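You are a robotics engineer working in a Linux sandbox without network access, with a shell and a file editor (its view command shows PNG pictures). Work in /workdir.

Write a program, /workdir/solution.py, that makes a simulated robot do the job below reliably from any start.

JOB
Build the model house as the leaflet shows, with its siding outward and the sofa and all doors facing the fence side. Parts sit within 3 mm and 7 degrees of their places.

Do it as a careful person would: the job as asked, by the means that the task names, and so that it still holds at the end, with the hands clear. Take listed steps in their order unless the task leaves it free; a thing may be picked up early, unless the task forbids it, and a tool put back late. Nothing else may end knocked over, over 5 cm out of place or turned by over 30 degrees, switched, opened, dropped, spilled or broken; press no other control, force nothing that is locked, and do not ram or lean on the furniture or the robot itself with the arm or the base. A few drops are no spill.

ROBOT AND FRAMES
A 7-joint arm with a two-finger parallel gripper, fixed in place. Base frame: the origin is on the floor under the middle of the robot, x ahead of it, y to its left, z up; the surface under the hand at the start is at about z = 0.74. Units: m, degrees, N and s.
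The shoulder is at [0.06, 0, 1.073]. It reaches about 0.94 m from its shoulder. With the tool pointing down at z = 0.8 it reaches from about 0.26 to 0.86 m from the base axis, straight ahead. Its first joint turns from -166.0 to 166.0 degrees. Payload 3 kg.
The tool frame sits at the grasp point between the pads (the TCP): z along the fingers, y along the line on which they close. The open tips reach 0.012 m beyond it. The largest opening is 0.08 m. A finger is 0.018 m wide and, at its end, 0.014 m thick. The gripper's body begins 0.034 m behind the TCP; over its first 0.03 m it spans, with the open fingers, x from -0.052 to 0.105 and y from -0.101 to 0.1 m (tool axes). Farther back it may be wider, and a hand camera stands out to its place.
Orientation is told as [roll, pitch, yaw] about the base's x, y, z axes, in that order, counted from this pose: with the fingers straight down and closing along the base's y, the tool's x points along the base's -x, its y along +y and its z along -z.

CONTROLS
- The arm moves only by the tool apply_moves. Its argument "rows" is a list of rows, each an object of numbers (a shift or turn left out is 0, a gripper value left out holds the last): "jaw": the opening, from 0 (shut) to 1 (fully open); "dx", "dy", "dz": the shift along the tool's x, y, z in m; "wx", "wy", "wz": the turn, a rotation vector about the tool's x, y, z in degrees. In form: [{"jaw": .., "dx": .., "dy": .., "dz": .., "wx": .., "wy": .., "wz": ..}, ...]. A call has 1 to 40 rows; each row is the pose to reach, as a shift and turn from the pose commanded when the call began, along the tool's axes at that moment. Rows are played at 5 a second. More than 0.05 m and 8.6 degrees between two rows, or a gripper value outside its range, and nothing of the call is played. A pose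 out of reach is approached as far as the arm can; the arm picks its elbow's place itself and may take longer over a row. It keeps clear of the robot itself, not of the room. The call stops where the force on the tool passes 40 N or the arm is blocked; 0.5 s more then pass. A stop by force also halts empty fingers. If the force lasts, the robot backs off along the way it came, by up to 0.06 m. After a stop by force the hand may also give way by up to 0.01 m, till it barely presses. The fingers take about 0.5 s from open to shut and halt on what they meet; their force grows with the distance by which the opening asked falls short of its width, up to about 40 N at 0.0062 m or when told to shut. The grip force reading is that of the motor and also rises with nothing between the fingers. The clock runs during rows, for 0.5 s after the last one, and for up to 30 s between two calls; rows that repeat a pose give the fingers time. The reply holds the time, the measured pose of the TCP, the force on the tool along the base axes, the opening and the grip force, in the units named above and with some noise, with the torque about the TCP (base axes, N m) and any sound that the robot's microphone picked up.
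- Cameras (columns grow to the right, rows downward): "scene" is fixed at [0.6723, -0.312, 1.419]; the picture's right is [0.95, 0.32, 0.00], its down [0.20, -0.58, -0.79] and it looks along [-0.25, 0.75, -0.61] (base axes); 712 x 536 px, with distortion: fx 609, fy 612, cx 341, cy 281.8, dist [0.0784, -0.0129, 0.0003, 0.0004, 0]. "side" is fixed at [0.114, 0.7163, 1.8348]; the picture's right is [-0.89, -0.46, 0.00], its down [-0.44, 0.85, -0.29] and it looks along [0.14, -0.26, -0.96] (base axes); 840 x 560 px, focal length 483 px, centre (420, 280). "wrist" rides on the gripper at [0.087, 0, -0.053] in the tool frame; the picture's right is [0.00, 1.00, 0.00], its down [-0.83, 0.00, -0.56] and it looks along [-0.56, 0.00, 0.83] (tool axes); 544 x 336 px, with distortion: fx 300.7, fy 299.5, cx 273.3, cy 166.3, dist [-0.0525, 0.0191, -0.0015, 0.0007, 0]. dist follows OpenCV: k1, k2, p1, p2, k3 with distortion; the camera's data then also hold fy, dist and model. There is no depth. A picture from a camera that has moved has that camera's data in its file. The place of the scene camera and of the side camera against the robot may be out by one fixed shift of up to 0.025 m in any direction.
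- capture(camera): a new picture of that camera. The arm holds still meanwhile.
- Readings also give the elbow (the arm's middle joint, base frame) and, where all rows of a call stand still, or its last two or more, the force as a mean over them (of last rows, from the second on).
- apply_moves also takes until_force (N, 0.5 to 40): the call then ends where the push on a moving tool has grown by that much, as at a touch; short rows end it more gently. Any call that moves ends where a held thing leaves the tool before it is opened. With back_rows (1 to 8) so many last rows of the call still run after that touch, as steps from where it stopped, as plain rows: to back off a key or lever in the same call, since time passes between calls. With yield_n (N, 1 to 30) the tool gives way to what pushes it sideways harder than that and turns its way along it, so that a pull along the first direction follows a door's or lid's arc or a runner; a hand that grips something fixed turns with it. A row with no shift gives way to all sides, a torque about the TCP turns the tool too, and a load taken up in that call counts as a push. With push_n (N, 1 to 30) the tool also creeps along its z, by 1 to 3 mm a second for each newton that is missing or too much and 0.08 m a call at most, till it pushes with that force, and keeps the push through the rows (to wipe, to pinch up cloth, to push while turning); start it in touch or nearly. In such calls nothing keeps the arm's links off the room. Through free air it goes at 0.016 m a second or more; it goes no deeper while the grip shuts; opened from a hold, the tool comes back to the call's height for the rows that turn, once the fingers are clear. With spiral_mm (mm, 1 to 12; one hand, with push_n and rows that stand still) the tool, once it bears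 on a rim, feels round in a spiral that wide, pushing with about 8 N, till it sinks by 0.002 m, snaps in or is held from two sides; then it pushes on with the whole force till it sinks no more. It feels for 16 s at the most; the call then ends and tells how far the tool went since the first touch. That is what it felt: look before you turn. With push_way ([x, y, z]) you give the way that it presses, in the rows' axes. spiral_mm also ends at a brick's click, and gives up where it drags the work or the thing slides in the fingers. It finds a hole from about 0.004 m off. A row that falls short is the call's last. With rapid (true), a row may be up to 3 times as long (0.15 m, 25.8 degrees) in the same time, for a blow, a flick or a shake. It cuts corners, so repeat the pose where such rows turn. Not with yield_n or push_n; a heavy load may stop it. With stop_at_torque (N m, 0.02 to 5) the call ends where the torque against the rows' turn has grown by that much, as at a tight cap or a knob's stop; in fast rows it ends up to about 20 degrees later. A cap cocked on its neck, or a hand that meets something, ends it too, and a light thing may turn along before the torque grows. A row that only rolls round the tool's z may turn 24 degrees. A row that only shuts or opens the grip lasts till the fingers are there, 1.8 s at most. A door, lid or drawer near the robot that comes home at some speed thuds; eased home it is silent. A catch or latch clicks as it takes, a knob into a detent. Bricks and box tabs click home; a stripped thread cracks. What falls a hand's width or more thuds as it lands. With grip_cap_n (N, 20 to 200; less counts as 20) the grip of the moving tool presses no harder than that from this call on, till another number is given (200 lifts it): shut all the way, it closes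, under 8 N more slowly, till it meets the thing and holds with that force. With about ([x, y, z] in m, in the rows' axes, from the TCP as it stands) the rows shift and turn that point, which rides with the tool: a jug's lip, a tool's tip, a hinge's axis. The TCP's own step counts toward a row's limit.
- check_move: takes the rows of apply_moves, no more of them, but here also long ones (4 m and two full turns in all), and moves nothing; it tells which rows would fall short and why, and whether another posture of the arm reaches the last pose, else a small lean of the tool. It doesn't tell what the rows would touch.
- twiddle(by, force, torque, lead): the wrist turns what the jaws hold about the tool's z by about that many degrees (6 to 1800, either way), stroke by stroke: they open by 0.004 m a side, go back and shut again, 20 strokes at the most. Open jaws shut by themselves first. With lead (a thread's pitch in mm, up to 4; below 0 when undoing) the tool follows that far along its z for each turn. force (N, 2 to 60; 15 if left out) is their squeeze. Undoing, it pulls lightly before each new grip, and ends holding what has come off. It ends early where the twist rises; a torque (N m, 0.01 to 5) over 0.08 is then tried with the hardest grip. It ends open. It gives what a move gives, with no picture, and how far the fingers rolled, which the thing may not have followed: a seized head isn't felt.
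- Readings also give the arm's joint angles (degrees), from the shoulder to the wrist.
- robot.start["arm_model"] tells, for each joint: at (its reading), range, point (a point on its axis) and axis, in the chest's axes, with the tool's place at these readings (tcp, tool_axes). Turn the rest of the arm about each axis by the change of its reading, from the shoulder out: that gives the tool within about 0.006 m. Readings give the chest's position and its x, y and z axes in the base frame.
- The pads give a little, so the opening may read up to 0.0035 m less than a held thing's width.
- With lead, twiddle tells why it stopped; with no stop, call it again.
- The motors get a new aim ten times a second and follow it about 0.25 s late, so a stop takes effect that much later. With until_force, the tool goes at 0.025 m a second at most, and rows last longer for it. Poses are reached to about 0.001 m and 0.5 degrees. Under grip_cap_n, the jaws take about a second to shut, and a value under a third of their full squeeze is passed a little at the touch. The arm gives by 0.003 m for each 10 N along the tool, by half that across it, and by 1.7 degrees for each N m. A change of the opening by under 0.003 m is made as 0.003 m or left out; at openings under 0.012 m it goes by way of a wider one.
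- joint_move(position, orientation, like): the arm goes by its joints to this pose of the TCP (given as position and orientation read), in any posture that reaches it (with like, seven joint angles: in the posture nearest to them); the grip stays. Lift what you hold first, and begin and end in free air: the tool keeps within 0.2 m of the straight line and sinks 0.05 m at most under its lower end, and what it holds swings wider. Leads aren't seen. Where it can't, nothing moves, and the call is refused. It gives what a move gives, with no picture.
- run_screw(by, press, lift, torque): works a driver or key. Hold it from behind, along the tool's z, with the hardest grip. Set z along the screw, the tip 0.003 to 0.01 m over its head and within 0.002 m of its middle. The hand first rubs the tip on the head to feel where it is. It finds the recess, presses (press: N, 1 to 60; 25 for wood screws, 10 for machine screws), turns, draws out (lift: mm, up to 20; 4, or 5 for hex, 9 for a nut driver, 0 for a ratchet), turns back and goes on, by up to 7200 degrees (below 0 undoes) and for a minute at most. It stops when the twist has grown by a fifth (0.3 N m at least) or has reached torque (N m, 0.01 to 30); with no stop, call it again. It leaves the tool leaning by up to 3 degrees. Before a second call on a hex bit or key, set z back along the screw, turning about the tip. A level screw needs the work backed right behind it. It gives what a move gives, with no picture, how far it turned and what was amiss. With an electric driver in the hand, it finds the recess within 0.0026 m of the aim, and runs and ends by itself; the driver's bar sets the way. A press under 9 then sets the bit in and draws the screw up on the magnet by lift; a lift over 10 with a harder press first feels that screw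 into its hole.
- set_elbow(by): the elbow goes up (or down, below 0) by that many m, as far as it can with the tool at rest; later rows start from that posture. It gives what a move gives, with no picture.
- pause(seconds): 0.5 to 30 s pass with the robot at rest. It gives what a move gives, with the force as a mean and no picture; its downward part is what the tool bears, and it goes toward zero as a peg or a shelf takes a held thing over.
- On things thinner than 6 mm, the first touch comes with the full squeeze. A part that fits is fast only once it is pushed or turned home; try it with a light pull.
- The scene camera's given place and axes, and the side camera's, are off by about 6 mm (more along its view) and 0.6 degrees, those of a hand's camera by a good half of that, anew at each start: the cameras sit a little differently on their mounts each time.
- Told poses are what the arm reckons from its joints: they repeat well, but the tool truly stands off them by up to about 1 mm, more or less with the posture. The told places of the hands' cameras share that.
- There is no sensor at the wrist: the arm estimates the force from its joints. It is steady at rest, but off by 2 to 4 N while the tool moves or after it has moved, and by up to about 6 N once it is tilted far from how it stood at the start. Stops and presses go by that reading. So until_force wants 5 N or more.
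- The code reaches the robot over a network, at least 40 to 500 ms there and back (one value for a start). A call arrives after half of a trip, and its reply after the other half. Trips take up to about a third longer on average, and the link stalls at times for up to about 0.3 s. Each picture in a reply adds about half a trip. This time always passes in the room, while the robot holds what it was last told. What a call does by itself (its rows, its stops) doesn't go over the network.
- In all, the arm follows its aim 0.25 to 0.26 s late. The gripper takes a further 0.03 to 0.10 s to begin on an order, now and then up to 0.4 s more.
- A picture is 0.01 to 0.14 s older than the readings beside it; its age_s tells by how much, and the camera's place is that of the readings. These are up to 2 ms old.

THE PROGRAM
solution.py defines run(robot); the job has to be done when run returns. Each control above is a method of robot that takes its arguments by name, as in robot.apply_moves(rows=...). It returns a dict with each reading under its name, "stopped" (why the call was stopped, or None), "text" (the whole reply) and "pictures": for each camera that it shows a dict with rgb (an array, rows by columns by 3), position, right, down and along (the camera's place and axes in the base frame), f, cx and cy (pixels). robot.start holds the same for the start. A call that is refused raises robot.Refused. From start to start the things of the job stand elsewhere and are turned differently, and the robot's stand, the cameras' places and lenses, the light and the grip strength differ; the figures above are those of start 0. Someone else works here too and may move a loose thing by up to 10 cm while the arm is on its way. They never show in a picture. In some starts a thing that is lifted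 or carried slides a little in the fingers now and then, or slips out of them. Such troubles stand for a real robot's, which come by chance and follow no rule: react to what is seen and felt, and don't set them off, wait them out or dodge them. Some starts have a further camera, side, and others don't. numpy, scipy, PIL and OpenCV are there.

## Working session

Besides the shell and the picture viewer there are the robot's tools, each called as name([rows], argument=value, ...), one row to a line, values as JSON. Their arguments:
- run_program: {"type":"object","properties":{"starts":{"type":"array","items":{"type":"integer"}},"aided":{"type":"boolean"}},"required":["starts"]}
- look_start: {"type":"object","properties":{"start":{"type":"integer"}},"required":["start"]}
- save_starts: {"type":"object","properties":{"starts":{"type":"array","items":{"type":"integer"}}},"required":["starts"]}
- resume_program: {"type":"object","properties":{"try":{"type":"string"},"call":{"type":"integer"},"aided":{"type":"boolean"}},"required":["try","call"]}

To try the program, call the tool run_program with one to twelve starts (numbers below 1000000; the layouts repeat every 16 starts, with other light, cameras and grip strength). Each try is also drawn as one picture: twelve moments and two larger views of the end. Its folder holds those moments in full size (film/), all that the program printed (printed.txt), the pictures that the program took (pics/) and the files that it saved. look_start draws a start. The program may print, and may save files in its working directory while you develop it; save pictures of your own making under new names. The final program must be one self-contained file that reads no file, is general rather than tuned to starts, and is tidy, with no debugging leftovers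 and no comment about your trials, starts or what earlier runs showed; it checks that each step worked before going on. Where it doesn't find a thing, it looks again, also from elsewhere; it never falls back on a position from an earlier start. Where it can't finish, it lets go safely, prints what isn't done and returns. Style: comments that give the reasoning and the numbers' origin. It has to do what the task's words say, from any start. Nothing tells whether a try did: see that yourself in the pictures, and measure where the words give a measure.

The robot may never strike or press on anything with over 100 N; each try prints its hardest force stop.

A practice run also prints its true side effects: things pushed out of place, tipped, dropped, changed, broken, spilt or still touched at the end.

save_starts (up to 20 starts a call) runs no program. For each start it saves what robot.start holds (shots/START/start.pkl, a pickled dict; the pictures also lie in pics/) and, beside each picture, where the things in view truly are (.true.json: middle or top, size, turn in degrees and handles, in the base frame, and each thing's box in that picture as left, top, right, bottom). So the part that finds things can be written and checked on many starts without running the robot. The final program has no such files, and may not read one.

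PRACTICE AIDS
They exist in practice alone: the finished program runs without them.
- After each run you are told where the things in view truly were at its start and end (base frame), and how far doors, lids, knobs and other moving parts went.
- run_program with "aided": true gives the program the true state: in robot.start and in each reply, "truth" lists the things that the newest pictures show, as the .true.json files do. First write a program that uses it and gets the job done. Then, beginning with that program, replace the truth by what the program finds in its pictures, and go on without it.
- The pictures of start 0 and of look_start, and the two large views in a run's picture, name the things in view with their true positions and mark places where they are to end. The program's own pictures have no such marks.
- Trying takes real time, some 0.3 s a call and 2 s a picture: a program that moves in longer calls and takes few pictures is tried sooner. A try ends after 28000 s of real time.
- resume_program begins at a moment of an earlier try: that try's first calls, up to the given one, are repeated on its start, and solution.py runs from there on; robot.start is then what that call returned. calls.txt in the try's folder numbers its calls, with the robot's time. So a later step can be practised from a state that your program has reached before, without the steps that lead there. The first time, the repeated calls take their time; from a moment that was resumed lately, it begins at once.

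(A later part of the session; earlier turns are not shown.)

```bash
cd /workdir; cat src/c_view.py src/d_find.py
```

```text
# ---------------------------------------------------------------- pictures

# The hand camera's told place in the tool frame (columns: right, down, along).
# Its true place differs at each start and is measured, see Sight.mount.
TOLD_MOUNT = pose((0.0868, 0, -0.0531)) @ turn(Y, -34.19) @ turn(Z, 90)
MOUNT_LEEWAY = (3, 3, 3, 0.4, 0.4, 0.4)   # mm and degrees, as the robot's data sheet says
FULL_OPENING = 0.08
FINGER_ROW = 245   # the fingers never reach above this row of the picture


# Each paint against the bare table: log(red / green), log(blue / green) and log(brightness),
# then the spread of the three over lit and shaded faces.
PAINTS = {
    "green": (-0.33, -0.49, -0.45, 0.09, 0.10, 0.45), "wood": (0.19, -0.33, -0.45, 0.05, 0.07, 0.55),
    "yellow": (0.07, -0.50, -0.30, 0.045, 0.11, 0.70), "blue": (-0.33, 0.46, -0.90, 0.17, 0.14, 0.55),
    "brick": (0.20, -0.16, -0.80, 0.06, 0.06, 0.40), "dark": (0.00, 0.04, -0.98, 0.07, 0.07, 0.28),
    "slate": (-0.03, 0.06, -0.60, 0.04, 0.04, 0.28), "hole": (0.20, -0.10, -1.80, 0.20, 0.20, 0.45),
    "orange": (0.59, -0.70, -0.60, 0.13, 0.20, 0.45), "red": (0.63, -0.06, -1.05, 0.16, 0.09, 0.55),
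    "door": (1.15, -0.02, -0.80, 0.28, 0.14, 0.60), "glass": (-0.24, 0.21, -0.55, 0.10, 0.09, 0.60),
    "water": (-0.80, 0.30, -0.35, 0.28, 0.10, 0.45), "steel": (-0.02, 0.035, -0.42, 0.028, 0.028, 0.28),
    "white": (0.00, 0.02, -0.10, 0.04, 0.04, 0.45), "grey": (-0.01, 0.015, -0.25, 0.05, 0.06, 0.45),
    "paper": (0.00, 0.02, 0.40, 0.05, 0.05, 0.30), "table": (0.00, 0.00, -0.10, 0.04, 0.04, 0.45),
}


class Body:
    """A shape at a pose: in the base frame, or in the tool frame while it is held."""

    def __init__(self, name, shape, at, held=False):
        self.name, self.shape, self.at, self.held = name, shape, at, held

    def moved(self, at, held=None):
        return Body(self.name, self.shape, at, self.held if held is None else held)


FINGER, OTHER_FINGER = make_finger(1), make_finger(-1)


def fingers(opening):
    return [Body("fingers", FINGER, shift(y=opening / 2), held=True),
            Body("fingers", OTHER_FINGER, shift(y=-opening / 2), held=True)]


class View:
    """One picture, with the pose of the tool and the jaws' opening when it was taken."""

    def __init__(self, picture, opening=FULL_OPENING, told_ahead=0.0):
        self.rgb = picture["rgb"].astype(np.float32)
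        self.smooth = cv2.GaussianBlur(self.rgb, (0, 0), 0.6)
        self.focal = np.array([picture["f"], picture.get("fy", picture["f"])])
        self.centre = np.array([picture["cx"], picture["cy"]])
        self.dist = np.array(picture.get("dist", np.zeros(5)), float)
        axes = np.c_[picture["right"], picture["down"], picture["along"]]
        self.told = pose(picture["position"], Rotation.from_matrix(axes).as_matrix())
        self.tool = self.told @ shift(z=-told_ahead) @ inv(TOLD_MOUNT)
        self.opening = opening
        self.size = np.array(self.rgb.shape[1::-1])
        red, green, blue = cv2.split(np.log(self.smooth + 6))
        self.tint = np.dstack([red - green, blue - green, (red + green + blue) / 3])
        self._ridges = {}

    def ridges(self, slack):
        """For eight directions, how surely an edge across it lies within slack pixels."""
        if slack not in self._ridges:
            level = cv2.blur(self.smooth.mean(2), (7, 7))[..., None] + 40
            gx, gy = (cv2.Sobel(self.smooth, -1, i, 1 - i) / 8 * 100 / level for i in (1, 0))
            steps = np.array([np.linalg.norm(gx * np.cos(a) + gy * np.sin(a), axis=2)
                              for a in np.arange(8) * np.pi / 8])
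            steps = np.maximum(steps - 1.5 * np.roll(steps, 4, axis=0) - 1, 0)
            disc = cv2.getStructuringElement(cv2.MORPH_ELLIPSE, (2 * slack - 1,) * 2)
            self._ridges[slack] = np.array([
                cv2.GaussianBlur(cv2.dilate(s / (s + 2), disc), (0, 0), 0.6 * slack) for s in steps], np.float16)
        return self._ridges[slack]

    def pixels(self, points):
        """Projects points given in the camera's frame; also tells which fall in the picture."""
        depth = np.maximum(points[:, 2], 1e-3)
        x, y = np.clip(points[:, 0] / depth, -2, 2), np.clip(points[:, 1] / depth, -2, 2)
        k1, k2, p1, p2, k3 = self.dist
        r2 = x * x + y * y
        gain = 1 + r2 * (k1 + r2 * (k2 + r2 * k3))
        uv = np.c_[x * gain + 2 * p1 * x * y + p2 * (r2 + 2 * x * x),
                   y * gain + 2 * p2 * x * y + p1 * (r2 + 2 * y * y)] * self.focal + self.centre
        return uv, (points[:, 2] > 0.02) & (r2 < 1.6) & ((uv > 2) & (uv < self.size - 3)).all(1)


def way_of(normal):
    """Which of a View's eight ridge pictures holds the edges with these normals."""
    return np.round(np.arctan2(normal[..., 1], normal[..., 0]) * 8 / np.pi).astype(int) % 8


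def sample(image, uv):
    """Bilinear values of an image at pixel positions of any array shape."""
    spots = np.ascontiguousarray(uv, np.float32).reshape(-1, 2)
    count = len(spots)
    spots = np.r_[spots, np.zeros((-count % 512 + 512, 2), np.float32)].reshape(-1, 512, 2)
    values = cv2.remap(image, spots, None, cv2.INTER_LINEAR, borderMode=cv2.BORDER_REPLICATE)
    return values.reshape(-1, *image.shape[2:])[:count].reshape(uv.shape[:-1] + image.shape[2:])


def find_edges(view, uv, normal, reach):
    """Looks along each normal for a step in colour; gives its offset (px) and strength."""
    offsets = np.arange(-reach - 2.0, reach + 2.01, 0.5)
    tangent = normal[:, ::-1] * [-1, 1]
    grid = uv[:, None] + offsets[:, None] * normal[:, None]
    profile = sum(sample(view.smooth, grid + side * tangent[:, None]) for side in (-1, 0, 1)) / 3
    slope = np.linalg.norm(profile[:, 2:] - profile[:, :-2], axis=2)
    slope = slope / (profile[:, 1:-1].mean((1, 2))[:, None] + 40) * 100
    offsets = offsets[1:-1]
    peak = np.zeros_like(slope, bool)
    peak[:, 1:-1] = (slope[:, 1:-1] >= slope[:, :-2]) & (slope[:, 1:-1] > slope[:, 2:])
    # Of several steps the nearer one wins unless the other is much stronger.
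    merit = peak * np.sqrt(slope) * np.exp(-0.5 * (offsets / (0.7 * reach)) ** 2)
    best = np.clip(merit.argmax(1), 1, len(offsets) - 2)
    rows = np.arange(len(uv))
    left, mid, right = (slope[rows, best + k] for k in (-1, 0, 1))
    fine = 0.25 * (left - right) / np.minimum(left - 2 * mid + right, -1e-6)
    return offsets[best] + np.clip(fine, -0.25, 0.25), mid * peak[rows, best]


class Sight:
    """Lays shapes over pictures and fits their poses to the edges seen."""
    WEAKEST = 2.5   # a step of this strength just stands out from the grain

    def __init__(self):
        self.mount = TOLD_MOUNT.copy()
        self.table_tint = np.zeros(3)

    def in_camera(self, view, body):
        return inv(self.mount) @ (body.at if body.held else inv(view.tool) @ body.at)

    def unhidden(self, view, points, body, others):
        """Which of these points of a body (camera frame) no finger or other body covers."""
        free = np.ones(len(points), bool)
        for other in [body, *others, *fingers(view.opening)]:
            if other is body or other.name != body.name:
                back = inv(self.in_camera(view, other))
                # Other things count a little larger, to keep their outlines out of the search.
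                grow = -0.25 * MM if other is body else other.shape.halo
                free &= other.shape.first_hit(back[:3, 3], apply(back, points), grow) == 1
        return free

    def outline(self, view, body, others, spacing=3.0):
        """Visible edge samples: indices, camera points, pixels and normals in the picture."""
        shape, at = body.shape, self.in_camera(view, body)
        rays = unit(shape.points - inv(at)[:3, 3])
        f1, f2 = -(rays * shape.n1).sum(1), -(rays * shape.n2).sum(1)
        rim = (f1 > 0) != (f2 > 0)
        depth = np.maximum(shape.points @ at[2, :3] + at[2, 3], 0.02)
        across = np.cross(rays, shape.along)
        length = np.linalg.norm(across, axis=1) * shape.EDGE_STEP * MM * view.focal[0] / depth
        # An inner edge of a face seen at a grazing angle melts into that face's other edge.
        keep = (rim | ((np.minimum(f1, f2) > 0.1) & ~shape.rim_only)) & (shape.rank < length / spacing)
        index = np.flatnonzero(keep)
        out = unit(shape.n1[index] + shape.n2[index])
        across = unit(across[index])
        across *= np.where((across * out).sum(1) < 0, -1, 1)[:, None]
        own = shape.points[index] + shape.bevel[index, None] * np.where(rim[index, None], across, out)
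        points = apply(at, own)
        uv, good = view.pixels(points)
        good[good] = self.unhidden(view, apply(at, shape.sharp[index[good]]), body, others)
        index, points, uv = index[good], points[good], uv[good]
        ahead = view.pixels(points + shape.along[index] @ at[:3, :3].T * 0.1 * MM)[0]
        return index, points, uv, unit(ahead - uv)[:, ::-1] * [-1, 1]

    def measure(self, view, body, others, reach, spacing=3.0):
        """Edge offsets (px), their weights, and their slopes by a small move in the camera frame."""
        index, points, uv, normal = self.outline(view, body, others, spacing)
        offset, strength = find_edges(view, uv, normal, reach)
        weight = np.clip((strength - self.WEAKEST) / (3 * self.WEAKEST), 0, 1)
        by_shift = np.c_[normal, -(normal * points[:, :2]).sum(1) / points[:, 2]]
        by_shift *= view.focal[0] / points[:, 2:]
        return index, offset, weight, np.c_[by_shift, np.cross(points, by_shift)]

    def fit(self, views, body, others, leeway, reaches=(5, 3, 2), calibrate=False, known=()):
        """Moves a body onto its edges in the views; with calibrate, the camera's mount too.

        leeway: how far it may be from where it stands, in mm along and degrees about the axes
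        of its parent frame. Returns the moved body and the spread of its pose, in the same units.
        """
        scale = np.tile([MM] * 3 + [np.radians(1)] * 3, 2)
        leeway = np.r_[leeway, MOUNT_LEEWAY if calibrate else np.full(6, 1e-4)]
        moved = np.zeros(12)
        for reach in reaches:
            for _ in range(6):
                pivot = pose(apply(body.at, body.shape.middle))
                lhs, rhs = np.diag(leeway ** -2.0), -moved / leeway ** 2
                for view, thing in itertools.product(views, [body, *known]):
                    index, offset, weight, slope = self.measure(view, thing, others, reach)
                    weight = weight / (1 + (offset / (0.35 * reach)) ** 2) ** 2 / 0.4 ** 2
                    # The samples of one edge share its error, which is larger on a rounded edge.
                    shared = (0.1 * MM + 0.25 * thing.shape.bevel[index]) * np.linalg.norm(slope[:, :3], axis=1)
                    line = thing.shape.line_of[index]
                    weight = weight / (1 + (shared ** 2 + 0.1 ** 2) * np.bincount(line, weight)[line])
                    # What rides with the camera is free of the errors in the arm's own reckoning.
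                    weight = weight * (1 if thing is body else 4)
                    by_body = slope @ carry_over(self.in_camera(view, body.moved(pivot)))
                    rows = np.c_[by_body * (thing is body), -slope] * scale
                    lhs += rows.T @ (rows * weight[:, None])
                    rhs += rows.T @ (weight * offset)
                step = np.linalg.solve(lhs, rhs)
                moved += step
                body = body.moved(pivot @ from_step((step * scale)[:6]) @ inv(pivot) @ body.at)
                if calibrate:
                    self.mount = self.mount @ from_step((step * scale)[6:])
                if np.abs(step).max() < 0.025 * reach:
                    break
        return body, np.sqrt(np.diag(np.linalg.inv(lhs)))[:6]

    def take_white(self, views):
        """The table is the commonest plain grey; its tint stands for the light and the camera."""
        tints = np.concatenate([v.tint[:FINGER_ROW:4, ::4].reshape(-1, 3) for v in views])
        for width in (0.25, 0.08):
            plain = (np.abs(tints - self.table_tint)[:, :2] < width).all(1) & (tints[:, 2] > np.log(45))
            self.table_tint = np.median(tints[plain], axis=0)

    def likeness(self, tints, paints):
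        """From 0 to 1: how well tints (last axis) match a paint, or a row of paints."""
        known = np.array([PAINTS[p] for p in np.atleast_1d(paints)], np.float32).reshape(-1, 6)
        off = (tints - self.table_tint.astype(np.float32) - known[:, :3]) / known[:, 3:]
        return np.exp(-0.25 * (off * off).sum(-1))

    def spots_in_view(self, view, body, others):
        """Camera points and paints of the spots that the camera has a fair look at."""
        shape, at = body.shape, self.in_camera(view, body)
        points = apply(at, shape.spot_points)
        good = view.pixels(points)[1] & ((unit(points) * (shape.spot_normals @ at[:3, :3].T)).sum(1) < -0.25)
        good[good] = self.unhidden(view, points[good], body, others)
        return points[good], shape.spot_paints[good]

    def paint_match(self, views, body, others):
        """The likeness of each spot in view, and the spots' paints."""
        seen = [(view, *self.spots_in_view(view, body, others)) for view in views]
        return (np.concatenate([self.likeness(sample(v.tint, v.pixels(points)[0]), paints)
                                for v, points, paints in seen]),
                np.concatenate([paints for _, _, paints in seen]))

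    def quality(self, views, body, others):
        """The shares of its edges and of its paint that are where they should be,
        and how many more of its edge samples are found than chance would find."""
        found = [self.measure(view, body, others, 2) for view in views]
        edges = np.concatenate([weight * np.exp(-offset ** 2 / 2) for _, offset, weight, _ in found])
        paint, _ = self.paint_match(views, body, others)
        return edges.sum() / (len(edges) + 10), (paint.sum() + 1) / (len(paint) + 2), (edges - 0.3).sum()

    def shows(self, views, body, others):
        """Whether enough of a body would be in the pictures to judge it by."""
        return sum(len(self.outline(view, body, others)[0]) for view in views) > 40

    def search(self, views, body, others, starts, span, step, axes, keep):
        """Slides the body about each starting pose, along two axes; gives the best poses."""
        line = np.arange(-int(span / step), int(span / step) + 1) * step
        grid = (line[:, None, None] * axes[0] + line[:, None] * axes[1]).reshape(-1, 3)
        found = []
        for start in starts:
            trial, sums = body.moved(start), np.zeros((4, len(grid)))
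            for view in views:
                distance = np.linalg.norm(apply(self.in_camera(view, trial), body.shape.middle))
                slack = int(np.clip(0.5 * step * view.focal[0] / distance + 0.7, 1, 8))
                moves = grid @ self.in_camera(view, body.moved(np.eye(4)))[:3, :3].T
                _, edge_points, _, normal = self.outline(view, trial, others, spacing=1.5 + 2.5 * slack)
                spot_points, paints = self.spots_in_view(view, trial, others)
                points = np.r_[edge_points, spot_points]
                uv, inside = view.pixels((moves[:, None] + points).reshape(-1, 3))
                u, v = np.round(uv * inside[:, None]).astype(int).T.reshape(2, len(grid), len(points))
                inside, n = inside.reshape(u.shape), len(edge_points)
                edges = view.ridges(slack)[way_of(normal), v[:, :n], u[:, :n]] * inside[:, :n].astype(float)
                paint = self.likeness(view.tint[v[:, n:], u[:, n:]], paints) * inside[:, n:]
                sums += [edges.sum(1), inside[:, :n].sum(1), paint.sum(1), inside[:, n:].sum(1)]
            score = sums[0] / (sums[1] + 6) + (sums[2] + 0.5) / (sums[3] + 2)
            found.append((score.max(), pose(grid[score.argmax()]) @ start))
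        best = []
        for _, at in sorted(found, key=lambda f: -f[0]):
            if len(best) < keep and all(apart(at, b)[0] > 2.5 * step or apart(at, b)[1] > 25 for b in best):
                best.append(at)
        return best


def carry_over(a):
    """Takes a small move (shift, turn) given in a pose's own frame to its parent frame."""
    out = np.zeros((6, 6))
    out[:3, :3] = out[3:, 3:] = a[:3, :3]
    out[:3, 3:] = np.cross(a[:3, 3], a[:3, :3].T).T
    return out
# ---------------------------------------------------------------- finding things

RESTING = (5, 5, 0.4, 0.15, 0.15, 6)   # leeway of a thing that stands on something level
CELL = 4 * MM


def grid_step(shape):
    return float(np.clip(shape.radius / 14, 1.5 * MM, 10 * MM))


def turned_about_middle(shape, at, axis, angles):
    pivot = pose(apply(at, shape.middle))
    return [pivot @ turn(axis, angle) @ inv(pivot) @ at for angle in angles]


def turn_step(shape):
    """An angle that moves the shape's rim by a little more than a step of the search."""
    return np.degrees(1.6 * grid_step(shape) / shape.radius)


class Finder(Sight):
    """Finds shapes in pictures: first by their paint, then by their edges."""

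    def patches(self, view, paints):
        if paints == ("steel",):
            # Grey on the grey table: a patch that is darker and bluer than a plain table round it.
            tint = view.tint - self.table_tint.astype(np.float32)
            own, around = cv2.GaussianBlur(tint, (0, 0), 2), cv2.medianBlur(
                np.clip(tint * 100 + 128, 0, 255).astype(np.uint8), 41) / np.float32(100) - 1.28
            odd = np.clip((own - around) @ [-10, 10, -1.5], 0, 1)
            return (odd * (np.abs(own) < (0.1, 0.1, 0.9)).all(2)
                    * (np.abs(around) < (0.04, 0.04, 0.55)).all(2)).astype(np.float32)
        return np.max([self.likeness(view.tint, paint) for paint in paints], axis=0)

    def covered(self, view, bodies):
        """The pixels that these bodies or the fingers take up."""
        mask = np.zeros(view.rgb.shape[:2], np.uint8)
        mask[FINGER_ROW:] = 1
        for body in bodies:
            for corners in body.shape.corners:
                points = apply(self.in_camera(view, body), corners)
                if points[:, 2].min() > 0.03:
                    cv2.fillConvexPoly(mask, cv2.convexHull(view.pixels(points)[0].astype(np.int32)), 1)
        return cv2.dilate(mask, np.ones((5, 5), np.uint8)).astype(np.float32)

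    def from_above(self, views, images, centre, span, height, others=()):
        """Cells of a level plane, and the mean of what the images show there beside the others."""
        line = np.arange(-span, span, CELL)
        cells = np.stack(np.meshgrid(centre[0] + line, centre[1] + line, [height]), -1).reshape(-1, 3)
        total, looks = np.zeros((2, len(cells)))
        for view, image in zip(views, images):
            uv, inside = view.pixels(apply(inv(view.tool @ self.mount), cells))
            inside[inside] = sample(self.covered(view, others), uv[inside]) < 0.5
            total[inside] += sample(image, uv[inside])
            looks += inside
        return cells, (total / (looks + 0.6)).reshape(len(line), -1)

    def seeds(self, views, shape, height, centre, span, others):
        """Places where all views that look there see a patch of its paint, the best first."""
        patches = [self.patches(view, shape.paints) for view in views]
        cells, level = self.from_above(views, patches, centre, span, height, others)
        width = np.sort(shape.high - shape.low)[1] / CELL
        level = ndimage.gaussian_filter(level, width / 4)
        # A small thing is a patch on its own, not a piece of a large one.
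        level = level - 0.7 * ndimage.gaussian_filter(level, width)
        peaks = np.flatnonzero((level == ndimage.maximum_filter(level, max(width, 5))) & (level > 0.02))
        return cells[peaks[np.argsort(-level.ravel()[peaks])]]

    def best_views(self, views, point, count):
        """The nearest views that have a point well inside their picture."""
        ranked = []
        for view in views:
            own = apply(inv(view.tool @ self.mount), [point])
            (u, v), inside = (a[0] for a in view.pixels(own))
            edge = min(u, view.size[0] - u, v, FINGER_ROW + 40 - v)
            if inside and edge > 0:
                ranked.append((np.linalg.norm(own) + 0.3 * max(0, 1 - edge / 60), view))
        return [view for _, view in sorted(ranked, key=lambda r: r[0])[:count]]

    def judge(self, views, body, others):
        return Finding(body, *self.quality(views, body, others))

    def locate(self, views, body, others, starts, span, leeway=RESTING, axes=(X, Y), keep=3):
        """Searches about these poses and fits the best; gives Findings, the best first."""
        shape, step, out = body.shape, grid_step(body.shape), []
        for at in self.search(views, body, others, starts, span, step, axes, keep):
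            if step > 2.5 * MM:
                near = turned_about_middle(shape, at, np.cross(*axes), np.linspace(-1, 1, 9) * turn_step(shape))
                at = self.search(views, body, others, near, 1.6 * step, step / 4, axes, keep=1)[0]
            out.append(self.judge(views, self.fit(views, body.moved(at), others, leeway, (4, 2))[0], others))
        return sorted(out, key=lambda f: -f.merit)

    def either_way(self, views, body, others):
        """A standing body fitted as it is and turned round, the better Finding first."""
        both = []
        for at in (body.at, body.at @ turn(Z, 180)):
            both += self.locate(views, body, others, [at], 2 * grid_step(body.shape) + 0.1 * body.shape.radius)[:1]
        return sorted(both, key=lambda f: -f.merit)

    def standing_near(self, views, body, others, floor, point, span):
        """The best Finding of a body that stands upright near a point, turned any way."""
        shape = body.shape
        start = shift(point[0], point[1], floor - shape.low[2]) @ pose(-shape.middle * [1, 1, 0])
        starts = turned_about_middle(shape, start, Z, np.arange(0, shape.period + 1e-3, turn_step(shape)))
        return self.locate(views, body, others, starts, span)[0]


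class Finding:
    def __init__(self, body, edges, paint, support=0):
        self.body, self.edges, self.paint, self.support = body, edges, paint, support
        # The right paint alone proves little: the table is as pale as a fence.
        self.merit = edges + min(paint, 1.7 * edges)
```

```bash
cd /workdir; cat src/e_arm.py src/g_move.py src/i_a_drag.py
```

```text
# ---------------------------------------------------------------- the arm

DOWN = pose(rot=np.diag([-1.0, 1.0, -1.0]))   # the tool at orientation [0, 0, 0]
# From the arm model: the shoulder, the two long links with their elbow offset,
# and the way from the TCP back and aside to the wrist's middle joint.
SHOULDER = np.array([0.06, 0.0, 1.073])
UPPER_ARM, FOREARM, ELBOW_ASIDE, WRIST_BACK, WRIST_ASIDE = 0.316, 0.384, 0.0825, 0.207, 0.088
# The elbow is straight at 27 degrees; 40 keeps 5 mm of reach in hand.
JOINT_RANGES = np.array([(-164, 164), (-99, 99), (-164, 164), (40, 174),
                         (-164, 164), (-33, 179), (-209, 119)], float)


def dot(a, b):
    return (a * b).sum(-1, keepdims=True)


def signed_angle(a, b, axis):
    return np.degrees(np.arctan2(dot(np.cross(a, b), axis), dot(a, b)))


def reach_for(tools):
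    """For one pose or many: the joint angles with the elbow straight up, the wrist and its hinge."""
    along = tools[..., :3, 2]
    flange = tools[..., :3, 3] - WRIST_BACK * along - SHOULDER
    upper, fore = np.hypot(UPPER_ARM, ELBOW_ASIDE), np.hypot(FOREARM, ELBOW_ASIDE)
    lead1, lead2 = np.arctan2(ELBOW_ASIDE, UPPER_ARM), np.arctan2(ELBOW_ASIDE, FOREARM)
    forearm = unit(flange * [1, 1, 0])
    # The wrist's offset lies in the plane of forearm and tool, which depends on it in turn.
    for _ in range(5):
        aside = unit(forearm - dot(forearm, along) * along)
        aside *= np.sign(dot(aside * [1, 1, 0], flange))
        wrist = flange - WRIST_ASIDE * aside
        span, out = np.sqrt(dot(wrist, wrist)), unit(wrist * [1, 1, 0])
        bend = np.arccos(np.clip((span ** 2 - upper ** 2 - fore ** 2) / (2 * upper * fore), -1, 1)) + lead1 + lead2
        lift = np.arccos(np.clip((span ** 2 + upper ** 2 - fore ** 2) / (2 * span * upper), -1, 1))
        lean = np.arccos(wrist[..., 2:] / span) - lift - lead1
        forearm = np.sin(lean + bend) * out + np.cos(lean + bend) * Z
    hinge = np.cross(aside, along)
    angles = [signed_angle(X, out, Z), np.degrees(lean), 0 * lean, np.degrees(bend),
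              signed_angle(np.cross(Z, out), hinge, forearm), signed_angle(forearm, along, hinge),
              wrap(signed_angle(-aside, tools[..., :3, 0], along) + 45) - 45]
    return np.concatenate(angles, -1), wrist + SHOULDER, hinge


def joint_room(angles):
    """How many degrees the tightest joint has left."""
    return np.minimum(angles - JOINT_RANGES[:, 0], JOINT_RANGES[:, 1] - angles).min(-1)


def bearing(point):
    return np.degrees(np.arctan2(point[1] - SHOULDER[1], point[0] - SHOULDER[0]))


def stance(tool):
    """The tool's twist and lean (two angles) against the arm's own direction.

    The twist is counted so that it never runs through the last joint's stop.
    """
    rot = turn(Z, -bearing(tool[:3, 3])) @ tool @ DOWN
    roll = reach_for(tool)[0][6]
    twist = wrap(np.degrees(np.arctan2(rot[1, 0] - rot[0, 1], rot[0, 0] + rot[1, 1])) + roll) - roll
    return np.r_[twist, np.degrees(step_of(rot @ turn(Z, -twist))[3:5])]


def with_stance(point, angles):
    lean = from_step(np.radians([0, 0, 0, angles[1], angles[2], 0]))
    return pose(point) @ turn(Z, bearing(point)) @ lean @ turn(Z, angles[0]) @ DOWN


def swing(a, b):
    """Poses on the way from a to b: straight, but bent round the robot where it is near."""
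    near = min(0.30, *(np.linalg.norm((t[:3, 3] - SHOULDER)[:2]) for t in (a, b)))
    first, last = stance(a), stance(b)
    count = int(max(apart(a, b)[0] / 0.025, np.abs(last - first).max() / 10)) + 1
    out = [a]
    for share in np.arange(1, count + 1) / count:
        point = (1 - share) * a[:3, 3] + share * b[:3, 3] - SHOULDER
        point[:2] *= max(1, near / np.linalg.norm(point[:2]))
        out.append(with_stance(point + SHOULDER, first + share * (last - first)))
    return out


def between(a, b, share):
    return a @ from_step(share * step_of(inv(a) @ b))


class Trouble(Exception):
    """A step went wrong; the next try starts from what is seen then."""


class Arm:
    """Moves the tool through poses, and keeps the last readings.

    Rows count from the commanded pose, which is never told. It is reckoned as the aim,
    with a Kalman filter that learns from the readings in free air.
    """
    ROW_SHIFT, ROW_TURN = 0.045, 8.0   # just under the limits for a row
    # The joints stick, so the tool stops about this far from its aim (m and radians).
    SCATTER = np.diag([0.4 * MM] * 3 + [np.radians(0.2)] * 3) ** 2

    def __init__(self, robot):
        self.robot, self.skew, self.gripping = robot, np.eye(4), False
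        self.note(robot.start)
        self.aim, self.doubt = self.at, self.SCATTER
        # The camera's told place agrees with the readings in height, unless it is off along its view.
        first = View(robot.start["pictures"]["wrist"])
        self.told_ahead = (first.tool - self.at)[2, 3] / first.told[2, 2]

    def note(self, reply):
        rot = Rotation.from_euler("xyz", reply["orientation"], degrees=True).as_matrix()
        self.at = self.skew @ pose(reply["position"], rot) @ DOWN
        self.width, self.joints = reply["grip_width"], np.array(reply["joint angles"])
        self.force, self.stopped = np.array(reply["ft_force"]), reply["stopped"]

    def play(self, poses, opening=None, **options):
        """One call; tells whether the tool got to the last pose."""
        start = self.aim
        steps = [step_of(inv(start) @ p) for p in poses]
        rows = [dict(zip(("dx", "dy", "dz", "wx", "wy", "wz"), map(float, np.r_[s[:3], np.degrees(s[3:])])))
                for s in steps]
        for row in rows if opening is not None else ():
            row["jaw"] = float(np.clip(opening / FULL_OPENING, 0, 1))
        try:
            self.note(self.robot.apply_moves(rows=rows, **options))
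        except self.robot.Refused as refusal:
            raise Trouble(f"a move was refused ({refusal})") from refusal
        there = not self.stopped and apart(self.at, poses[-1])[0] < 6 * MM
        if self.stopped and "row's line" in self.stopped:
            line = [between(a, b, share) for a, b in zip([start, *poses], poses) for share in np.linspace(0, 1, 21)]
            self.aim = min(line, key=lambda p: np.linalg.norm((p - self.at)[:3, 3]))
        else:
            self.aim = poses[-1] if there else self.at
        carry = carry_over(pose((start - self.aim)[:3, 3]))
        self.doubt = carry @ self.doubt @ carry.T + self.SCATTER * ([0.05] * 3 + [0.002] * 3 if there else 0.5)
        if self.gripping and (self.width < 2 * MM or "left the tool" in (self.stopped or "")):
            self.gripping = False
            raise Trouble("it slipped out of the fingers")
        return there

    def learn(self):
        """Corrects the aim by a reading in free air."""
        gain = self.doubt @ np.linalg.inv(self.doubt + self.SCATTER)
        error = gain @ np.r_[(self.at - self.aim)[:3, 3], step_of(self.at @ inv(self.aim))[3:]]
        self.aim = pose(self.aim[:3, 3] + error[:3], (from_step(error) @ self.aim)[:3, :3])
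        self.doubt = self.doubt - gain @ self.doubt

    def go(self, path, opening=None, row=ROW_SHIFT, **options):
        """Follows a list of poses, starting and ending gently; tells whether it got there."""
        path = [self.aim, *path]
        sizes = [apart(a, b) for a, b in zip(path, path[1:])]
        marks = np.cumsum([0] + [max(d / row, angle / self.ROW_TURN, 1e-6) for d, angle in sizes])
        ease = np.ones(int(marks[-1]) + 3 if marks[-1] > 1 else 1)
        if len(ease) > 4:
            ease[[1, -2]] = 0.7
        if len(ease) > 2:
            ease[[0, -1]] = 0.35
        poses = []
        for mark in np.cumsum(ease) / ease.sum() * marks[-1]:
            k = min(np.searchsorted(marks, mark), len(sizes)) - 1
            poses.append(between(path[k], path[k + 1], (mark - marks[k]) / (marks[k + 1] - marks[k])))
        while poses:
            # Rotation vectors count from the call's first pose, so a call turns by less than half a turn.
            count = next((i for i, p in enumerate(poses[:40]) if apart(self.aim, p)[1] > 170), 40)
            if not self.play(poses[:count], opening, **options):
                return False
            poses = poses[count:]
        if not options:
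            self.learn()
        return True

    def grip(self, opening, **options):
        self.gripping = False
        self.play([self.aim], opening, **options)

    def feel_down(self, push, width):
        """Presses straight down and feels round in a spiral for the way in."""
        self.play([self.aim] * 3, push_n=push, spiral_mm=width / MM, push_way=(-self.aim[2, :3]).tolist())
        self.aim = self.at

    def raise_elbow(self):
        """Over many moves the elbow creeps aside, where it could meet the leaflet or a joint's stop."""
        if abs(self.joints[2]) > 45:
            self.note(self.robot.set_elbow(by=0.2))
            self.doubt = self.doubt + self.SCATTER
            self.learn()

    def jump(self, tool):
        """Goes by the joints, into the posture with the elbow up; tells whether it could."""
        angles = Rotation.from_matrix((tool @ DOWN)[:3, :3]).as_euler("xyz", degrees=True)
        try:
            self.note(self.robot.joint_move(position=tool[:3, 3].tolist(), orientation=angles.tolist(),
                                            like=reach_for(tool)[0].tolist()))
        except self.robot.Refused:
            return False
        self.aim, self.doubt = self.at, self.SCATTER
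        return not self.stopped

    def look(self):
        """A picture. Its told place and the readings differ by a nearly steady shift of about 1 mm;
        the readings are brought into the pictures' frame."""
        view = View(self.robot.capture(camera="wrist")["pictures"]["wrist"], self.width, self.told_ahead)
        change = pose(0.4 * (view.tool - self.at)[:3, 3])
        self.skew, self.at, self.aim = change @ self.skew, change @ self.at, change @ self.aim
        return view


def aimed(target, heading, dip, distance):
    """The tool pose whose camera looks at a point, along a heading and this far below level."""
    own_dip = np.degrees(np.arcsin(TOLD_MOUNT[2, 2]))
    tool = turn(Z, heading) @ turn(Y, dip - own_dip) @ DOWN
    return pose(target - apply(tool @ TOLD_MOUNT, distance * Z)) @ tool
# ---------------------------------------------------------------- moving among the things

TABLE = 0.74          # roughly; it is measured on the base
CLEAR = 0.02          # kept round the hand and its load on the way
TALLEST = {"thing": 0.30, "part": 0.09, "loose part": 0.06}   # leaflet, wall in the rack, roof


class Mover:
    """Knows what lies where, and moves the hand among it."""

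    def __init__(self, robot):
        self.arm, self.sight = Arm(robot), Tracer()
        self.things, self.carriers = {}, {}
        self.table, self.top = TABLE, None
        self.unknown = TALLEST["thing"]   # up to this height something unknown may stand anywhere
        self.held = None
        self.lost = {}   # parts that aren't where they were, at their last known poses

    def put(self, body, carrier=None):
        self.things[body.name], self.carriers[body.name] = body, carrier

    def follow(self, body):
        """Takes a new pose of a known thing; what it carries moves along."""
        move = body.at @ inv(self.things[body.name].at)
        self.things[body.name] = body
        for rider in list(self.things.values()):
            if self.carriers[rider.name] == body.name:
                self.follow(rider.moved(move @ rider.at))

    def others(self, name=None):
        """All that may hide the named thing."""
        return [b for b in [*self.things.values(), self.held] if b and b.name != name]

    def room(self, without=None, unknown=0.0):
        return Room([b for b in self.things.values() if b.name != without], self.table + unknown)

    def load(self, opening):
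        points = finger_points(max(opening or 0, self.arm.width))
        return np.r_[points, apply(self.held.at, skin_of(self.held.shape))] if self.held else points

    def margin(self):
        """A lost part may lie on top of anything."""
        return TALLEST["loose part"] if self.lost else CLEAR

    def way_to(self, target, opening=None):
        """Up, across and down, no higher than the things in between require; None if there is none."""
        room, load, start = self.room(unknown=self.unknown), self.load(opening), self.arm.aim
        for level in np.arange(min(start[2, 3], target[2, 3]), self.table + 0.45, 0.015):
            path = swing(*(raised(p, max(0, level - p[2, 3])) for p in (start, target)))
            if room.passes(path, load, self.margin()):
                return [*path, target]
        return None

    def travel(self, target, opening=None):
        self.arm.raise_elbow()
        path = self.way_to(target, opening)
        if not (path and self.arm.go(path, opening)):
            self.go_round(target, opening)

    def go_round(self, target, opening):
        """Where the straight way fails, the arm goes by its joints, high above everything."""
        high = self.table + TALLEST["thing"] + 0.1
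        above = [with_stance(np.r_[(SHOULDER + (p[:3, 3] - SHOULDER) * min(1, 0.6 / np.linalg.norm(p[:3, 3] - SHOULDER)))[:2], high],
                             (np.clip(stance(p)[0], -100, 190), 0, 0)) for p in (self.arm.aim, target)]
        self.arm.go(self.way_to(above[0]) or [raised(self.arm.aim, high - self.arm.aim[2, 3])])
        path = self.arm.jump(above[1]) and self.way_to(target, opening)
        if not (path and self.arm.go(path, opening)):
            raise Trouble("the arm can't get there")

    def look_at(self, target, distance, dip, headings):
        """A picture of a point, from the first of these headings that the arm has room for."""
        room, load = self.room(unknown=self.unknown), self.load(FULL_OPENING)
        for farther, steeper in ((0, 0), (0, 8), (0, -8), (0.04, 0), (0.04, 16), (0.04, -16), (0.1, 0), (0.1, 25), (0.1, -25)):
            for heading in headings:
                tool = aimed(target, heading, dip + steeper, distance + farther)
                if joint_room(reach_for(tool)[0]) > 8 and room.passes([tool], load, self.margin()):
                    self.travel(tool, None if self.held else FULL_OPENING)
                    return self.arm.look()
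        return None
# ---------------------------------------------------------------- dragging

# N. A touch is the least that the force reading tells; much more turns a wall in the fingers.
TOUCH, PUSH = 5, 10
PART_DRAGS = list(itertools.product((0.02, 0.05, 0.09, 0.14), range(0, 360, 24), (-40, 0, 40)))   # m, heading, turn
RACK_DRAGS = list(itertools.product((0.03,), range(0, 360, 30), (-15, 0, 15)))   # the job allows 5 cm and 30 degrees
SHUT = finger_points(0)


class Dragger(Tracker):
    """Where no grasp on a part is to be had, the shut fingertips drag it, or its rack, to a better place."""
    rack_dragged = False

    def drags(self, part, body):
        """The free ways along which a body can slide, as lists of moves; first those that leave most grasps."""
        fixed = [b for b in self.others() if self.stand_under(b.name) != body.name]
        middle, room = pose(apply(body.at, body.shape.middle)), Room(fixed, self.table)
        points = apply(raised(body.at, 2 * MM), skin_of(body.shape))
        touching, out = room.gap(points, 1.5 * MM) - 0.5 * MM, []
        for far, heading, angle in PART_DRAGS if body is part else RACK_DRAGS:
            way = [middle @ flat(*apply(turn(Z, heading), share * far * X), share * angle) @ inv(middle)
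                   for share in np.linspace(0, 1, 15)]
            on_table = np.abs(apply(inv(self.top.at) @ way[-1], points))[:, :2] < TABLE_TOP.high[:2] - 0.01
            if on_table.all() and all(room.gap(apply(move, points), 1.5 * MM) > touching for move in way):
                # Over the edge of the base or the rack it comes down on the table.
                foot = (way[-1] @ middle)[:3, 3] * [1, 1, 0] + (points[:, 2].min() - 2 * MM) * Z
                way[-1] = raised(way[-1], -cast(foot, foot[None] - Z, [*fixed, self.top])[0][0])
                self.follow(body.moved(way[-1] @ body.at))
                out.append((self.stand_of(self.things[part.name]).freedom() / (1 + far / 0.2 + abs(angle) / 200), way))
                self.follow(body)
        return [way for freedom, way in sorted(out, key=lambda pair: -pair[0]) if freedom > 0]

    def pressers(self, body, room):
        """Tool poses that have room with the fingertips on a body's top, the most upright first."""
        shape, skin, out = body.shape, apply(body.at, skin_of(body.shape)), []
        spots = apply(body.at, shape.middle + np.r_[[0 * X], np.eye(3), -np.eye(3)] * 0.3 * (shape.high - shape.low))
        tops = np.unique([[*spot[:2], skin[np.linalg.norm((skin - spot)[:, :2], axis=1) < 10 * MM, 2].max()]
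                          for spot in spots.round(3)], axis=0)
        leans = [(0, 0)] + [apply(turn(Z, a), lean * X)[:2] for lean in (12, 24, 32, 40) for a in range(0, 360, 45)]
        for lean, top, twist in itertools.product(leans, tops, range(-90, 226, 15)):
            tool = with_stance(top, (twist, *lean))
            tips = apply(tool, SHUT)
            tool = pose(top - tips[tips[:, 2] < tips[:, 2].min() + 0.5 * MM].mean(0)) @ tool
            if self.has_room(room, [tool, raised(tool, 0.03)]):
                out.append(tool)
        return out

    def has_room(self, room, tools):
        return room.passes(tools, HAND_CORNERS, 6 * MM) and room.passes(tools, SHUT, 3 * MM)

    def plan_drag(self, part, body):
        room = self.room(body.name)
        tools = self.pressers(body, room)
        for way, tool in itertools.product(self.drags(part, body)[:30], tools[::1 + len(tools) // 150]):
            if self.has_room(room, [move @ tool for move in way[::-1]]):
                return way, tool
        raise Trouble("there is no way to take it to its place")

    def drag_clear(self, part):
        body = self.things[self.stand_under(part.name)]
        if body is not part and self.rack_dragged:
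            raise Trouble("it is out of reach")
        way, tool = self.plan_drag(part, body)
        self.rack_dragged |= body is not part
        self.travel(raised(tool, 0.03), 0)
        if not self.arm.go([raised(tool, -4 * MM)], row=3 * MM, until_force=TOUCH):
            # Rubber holds better on it than it does on the table. The steady push follows it down a step.
            level = [pose(-move[2, 3] * Z) @ move @ self.arm.aim for move in way[1:]]
            self.arm.go(level, row=4.5 * MM, push_n=PUSH, push_way=(-self.arm.aim[2, :3]).tolist())
            self.arm.aim = self.arm.at
            self.follow(body.moved(way[-1] @ body.at))
        self.lose(part.name)
        self.arm.go([raised(self.arm.aim, STANDOFF)])
```

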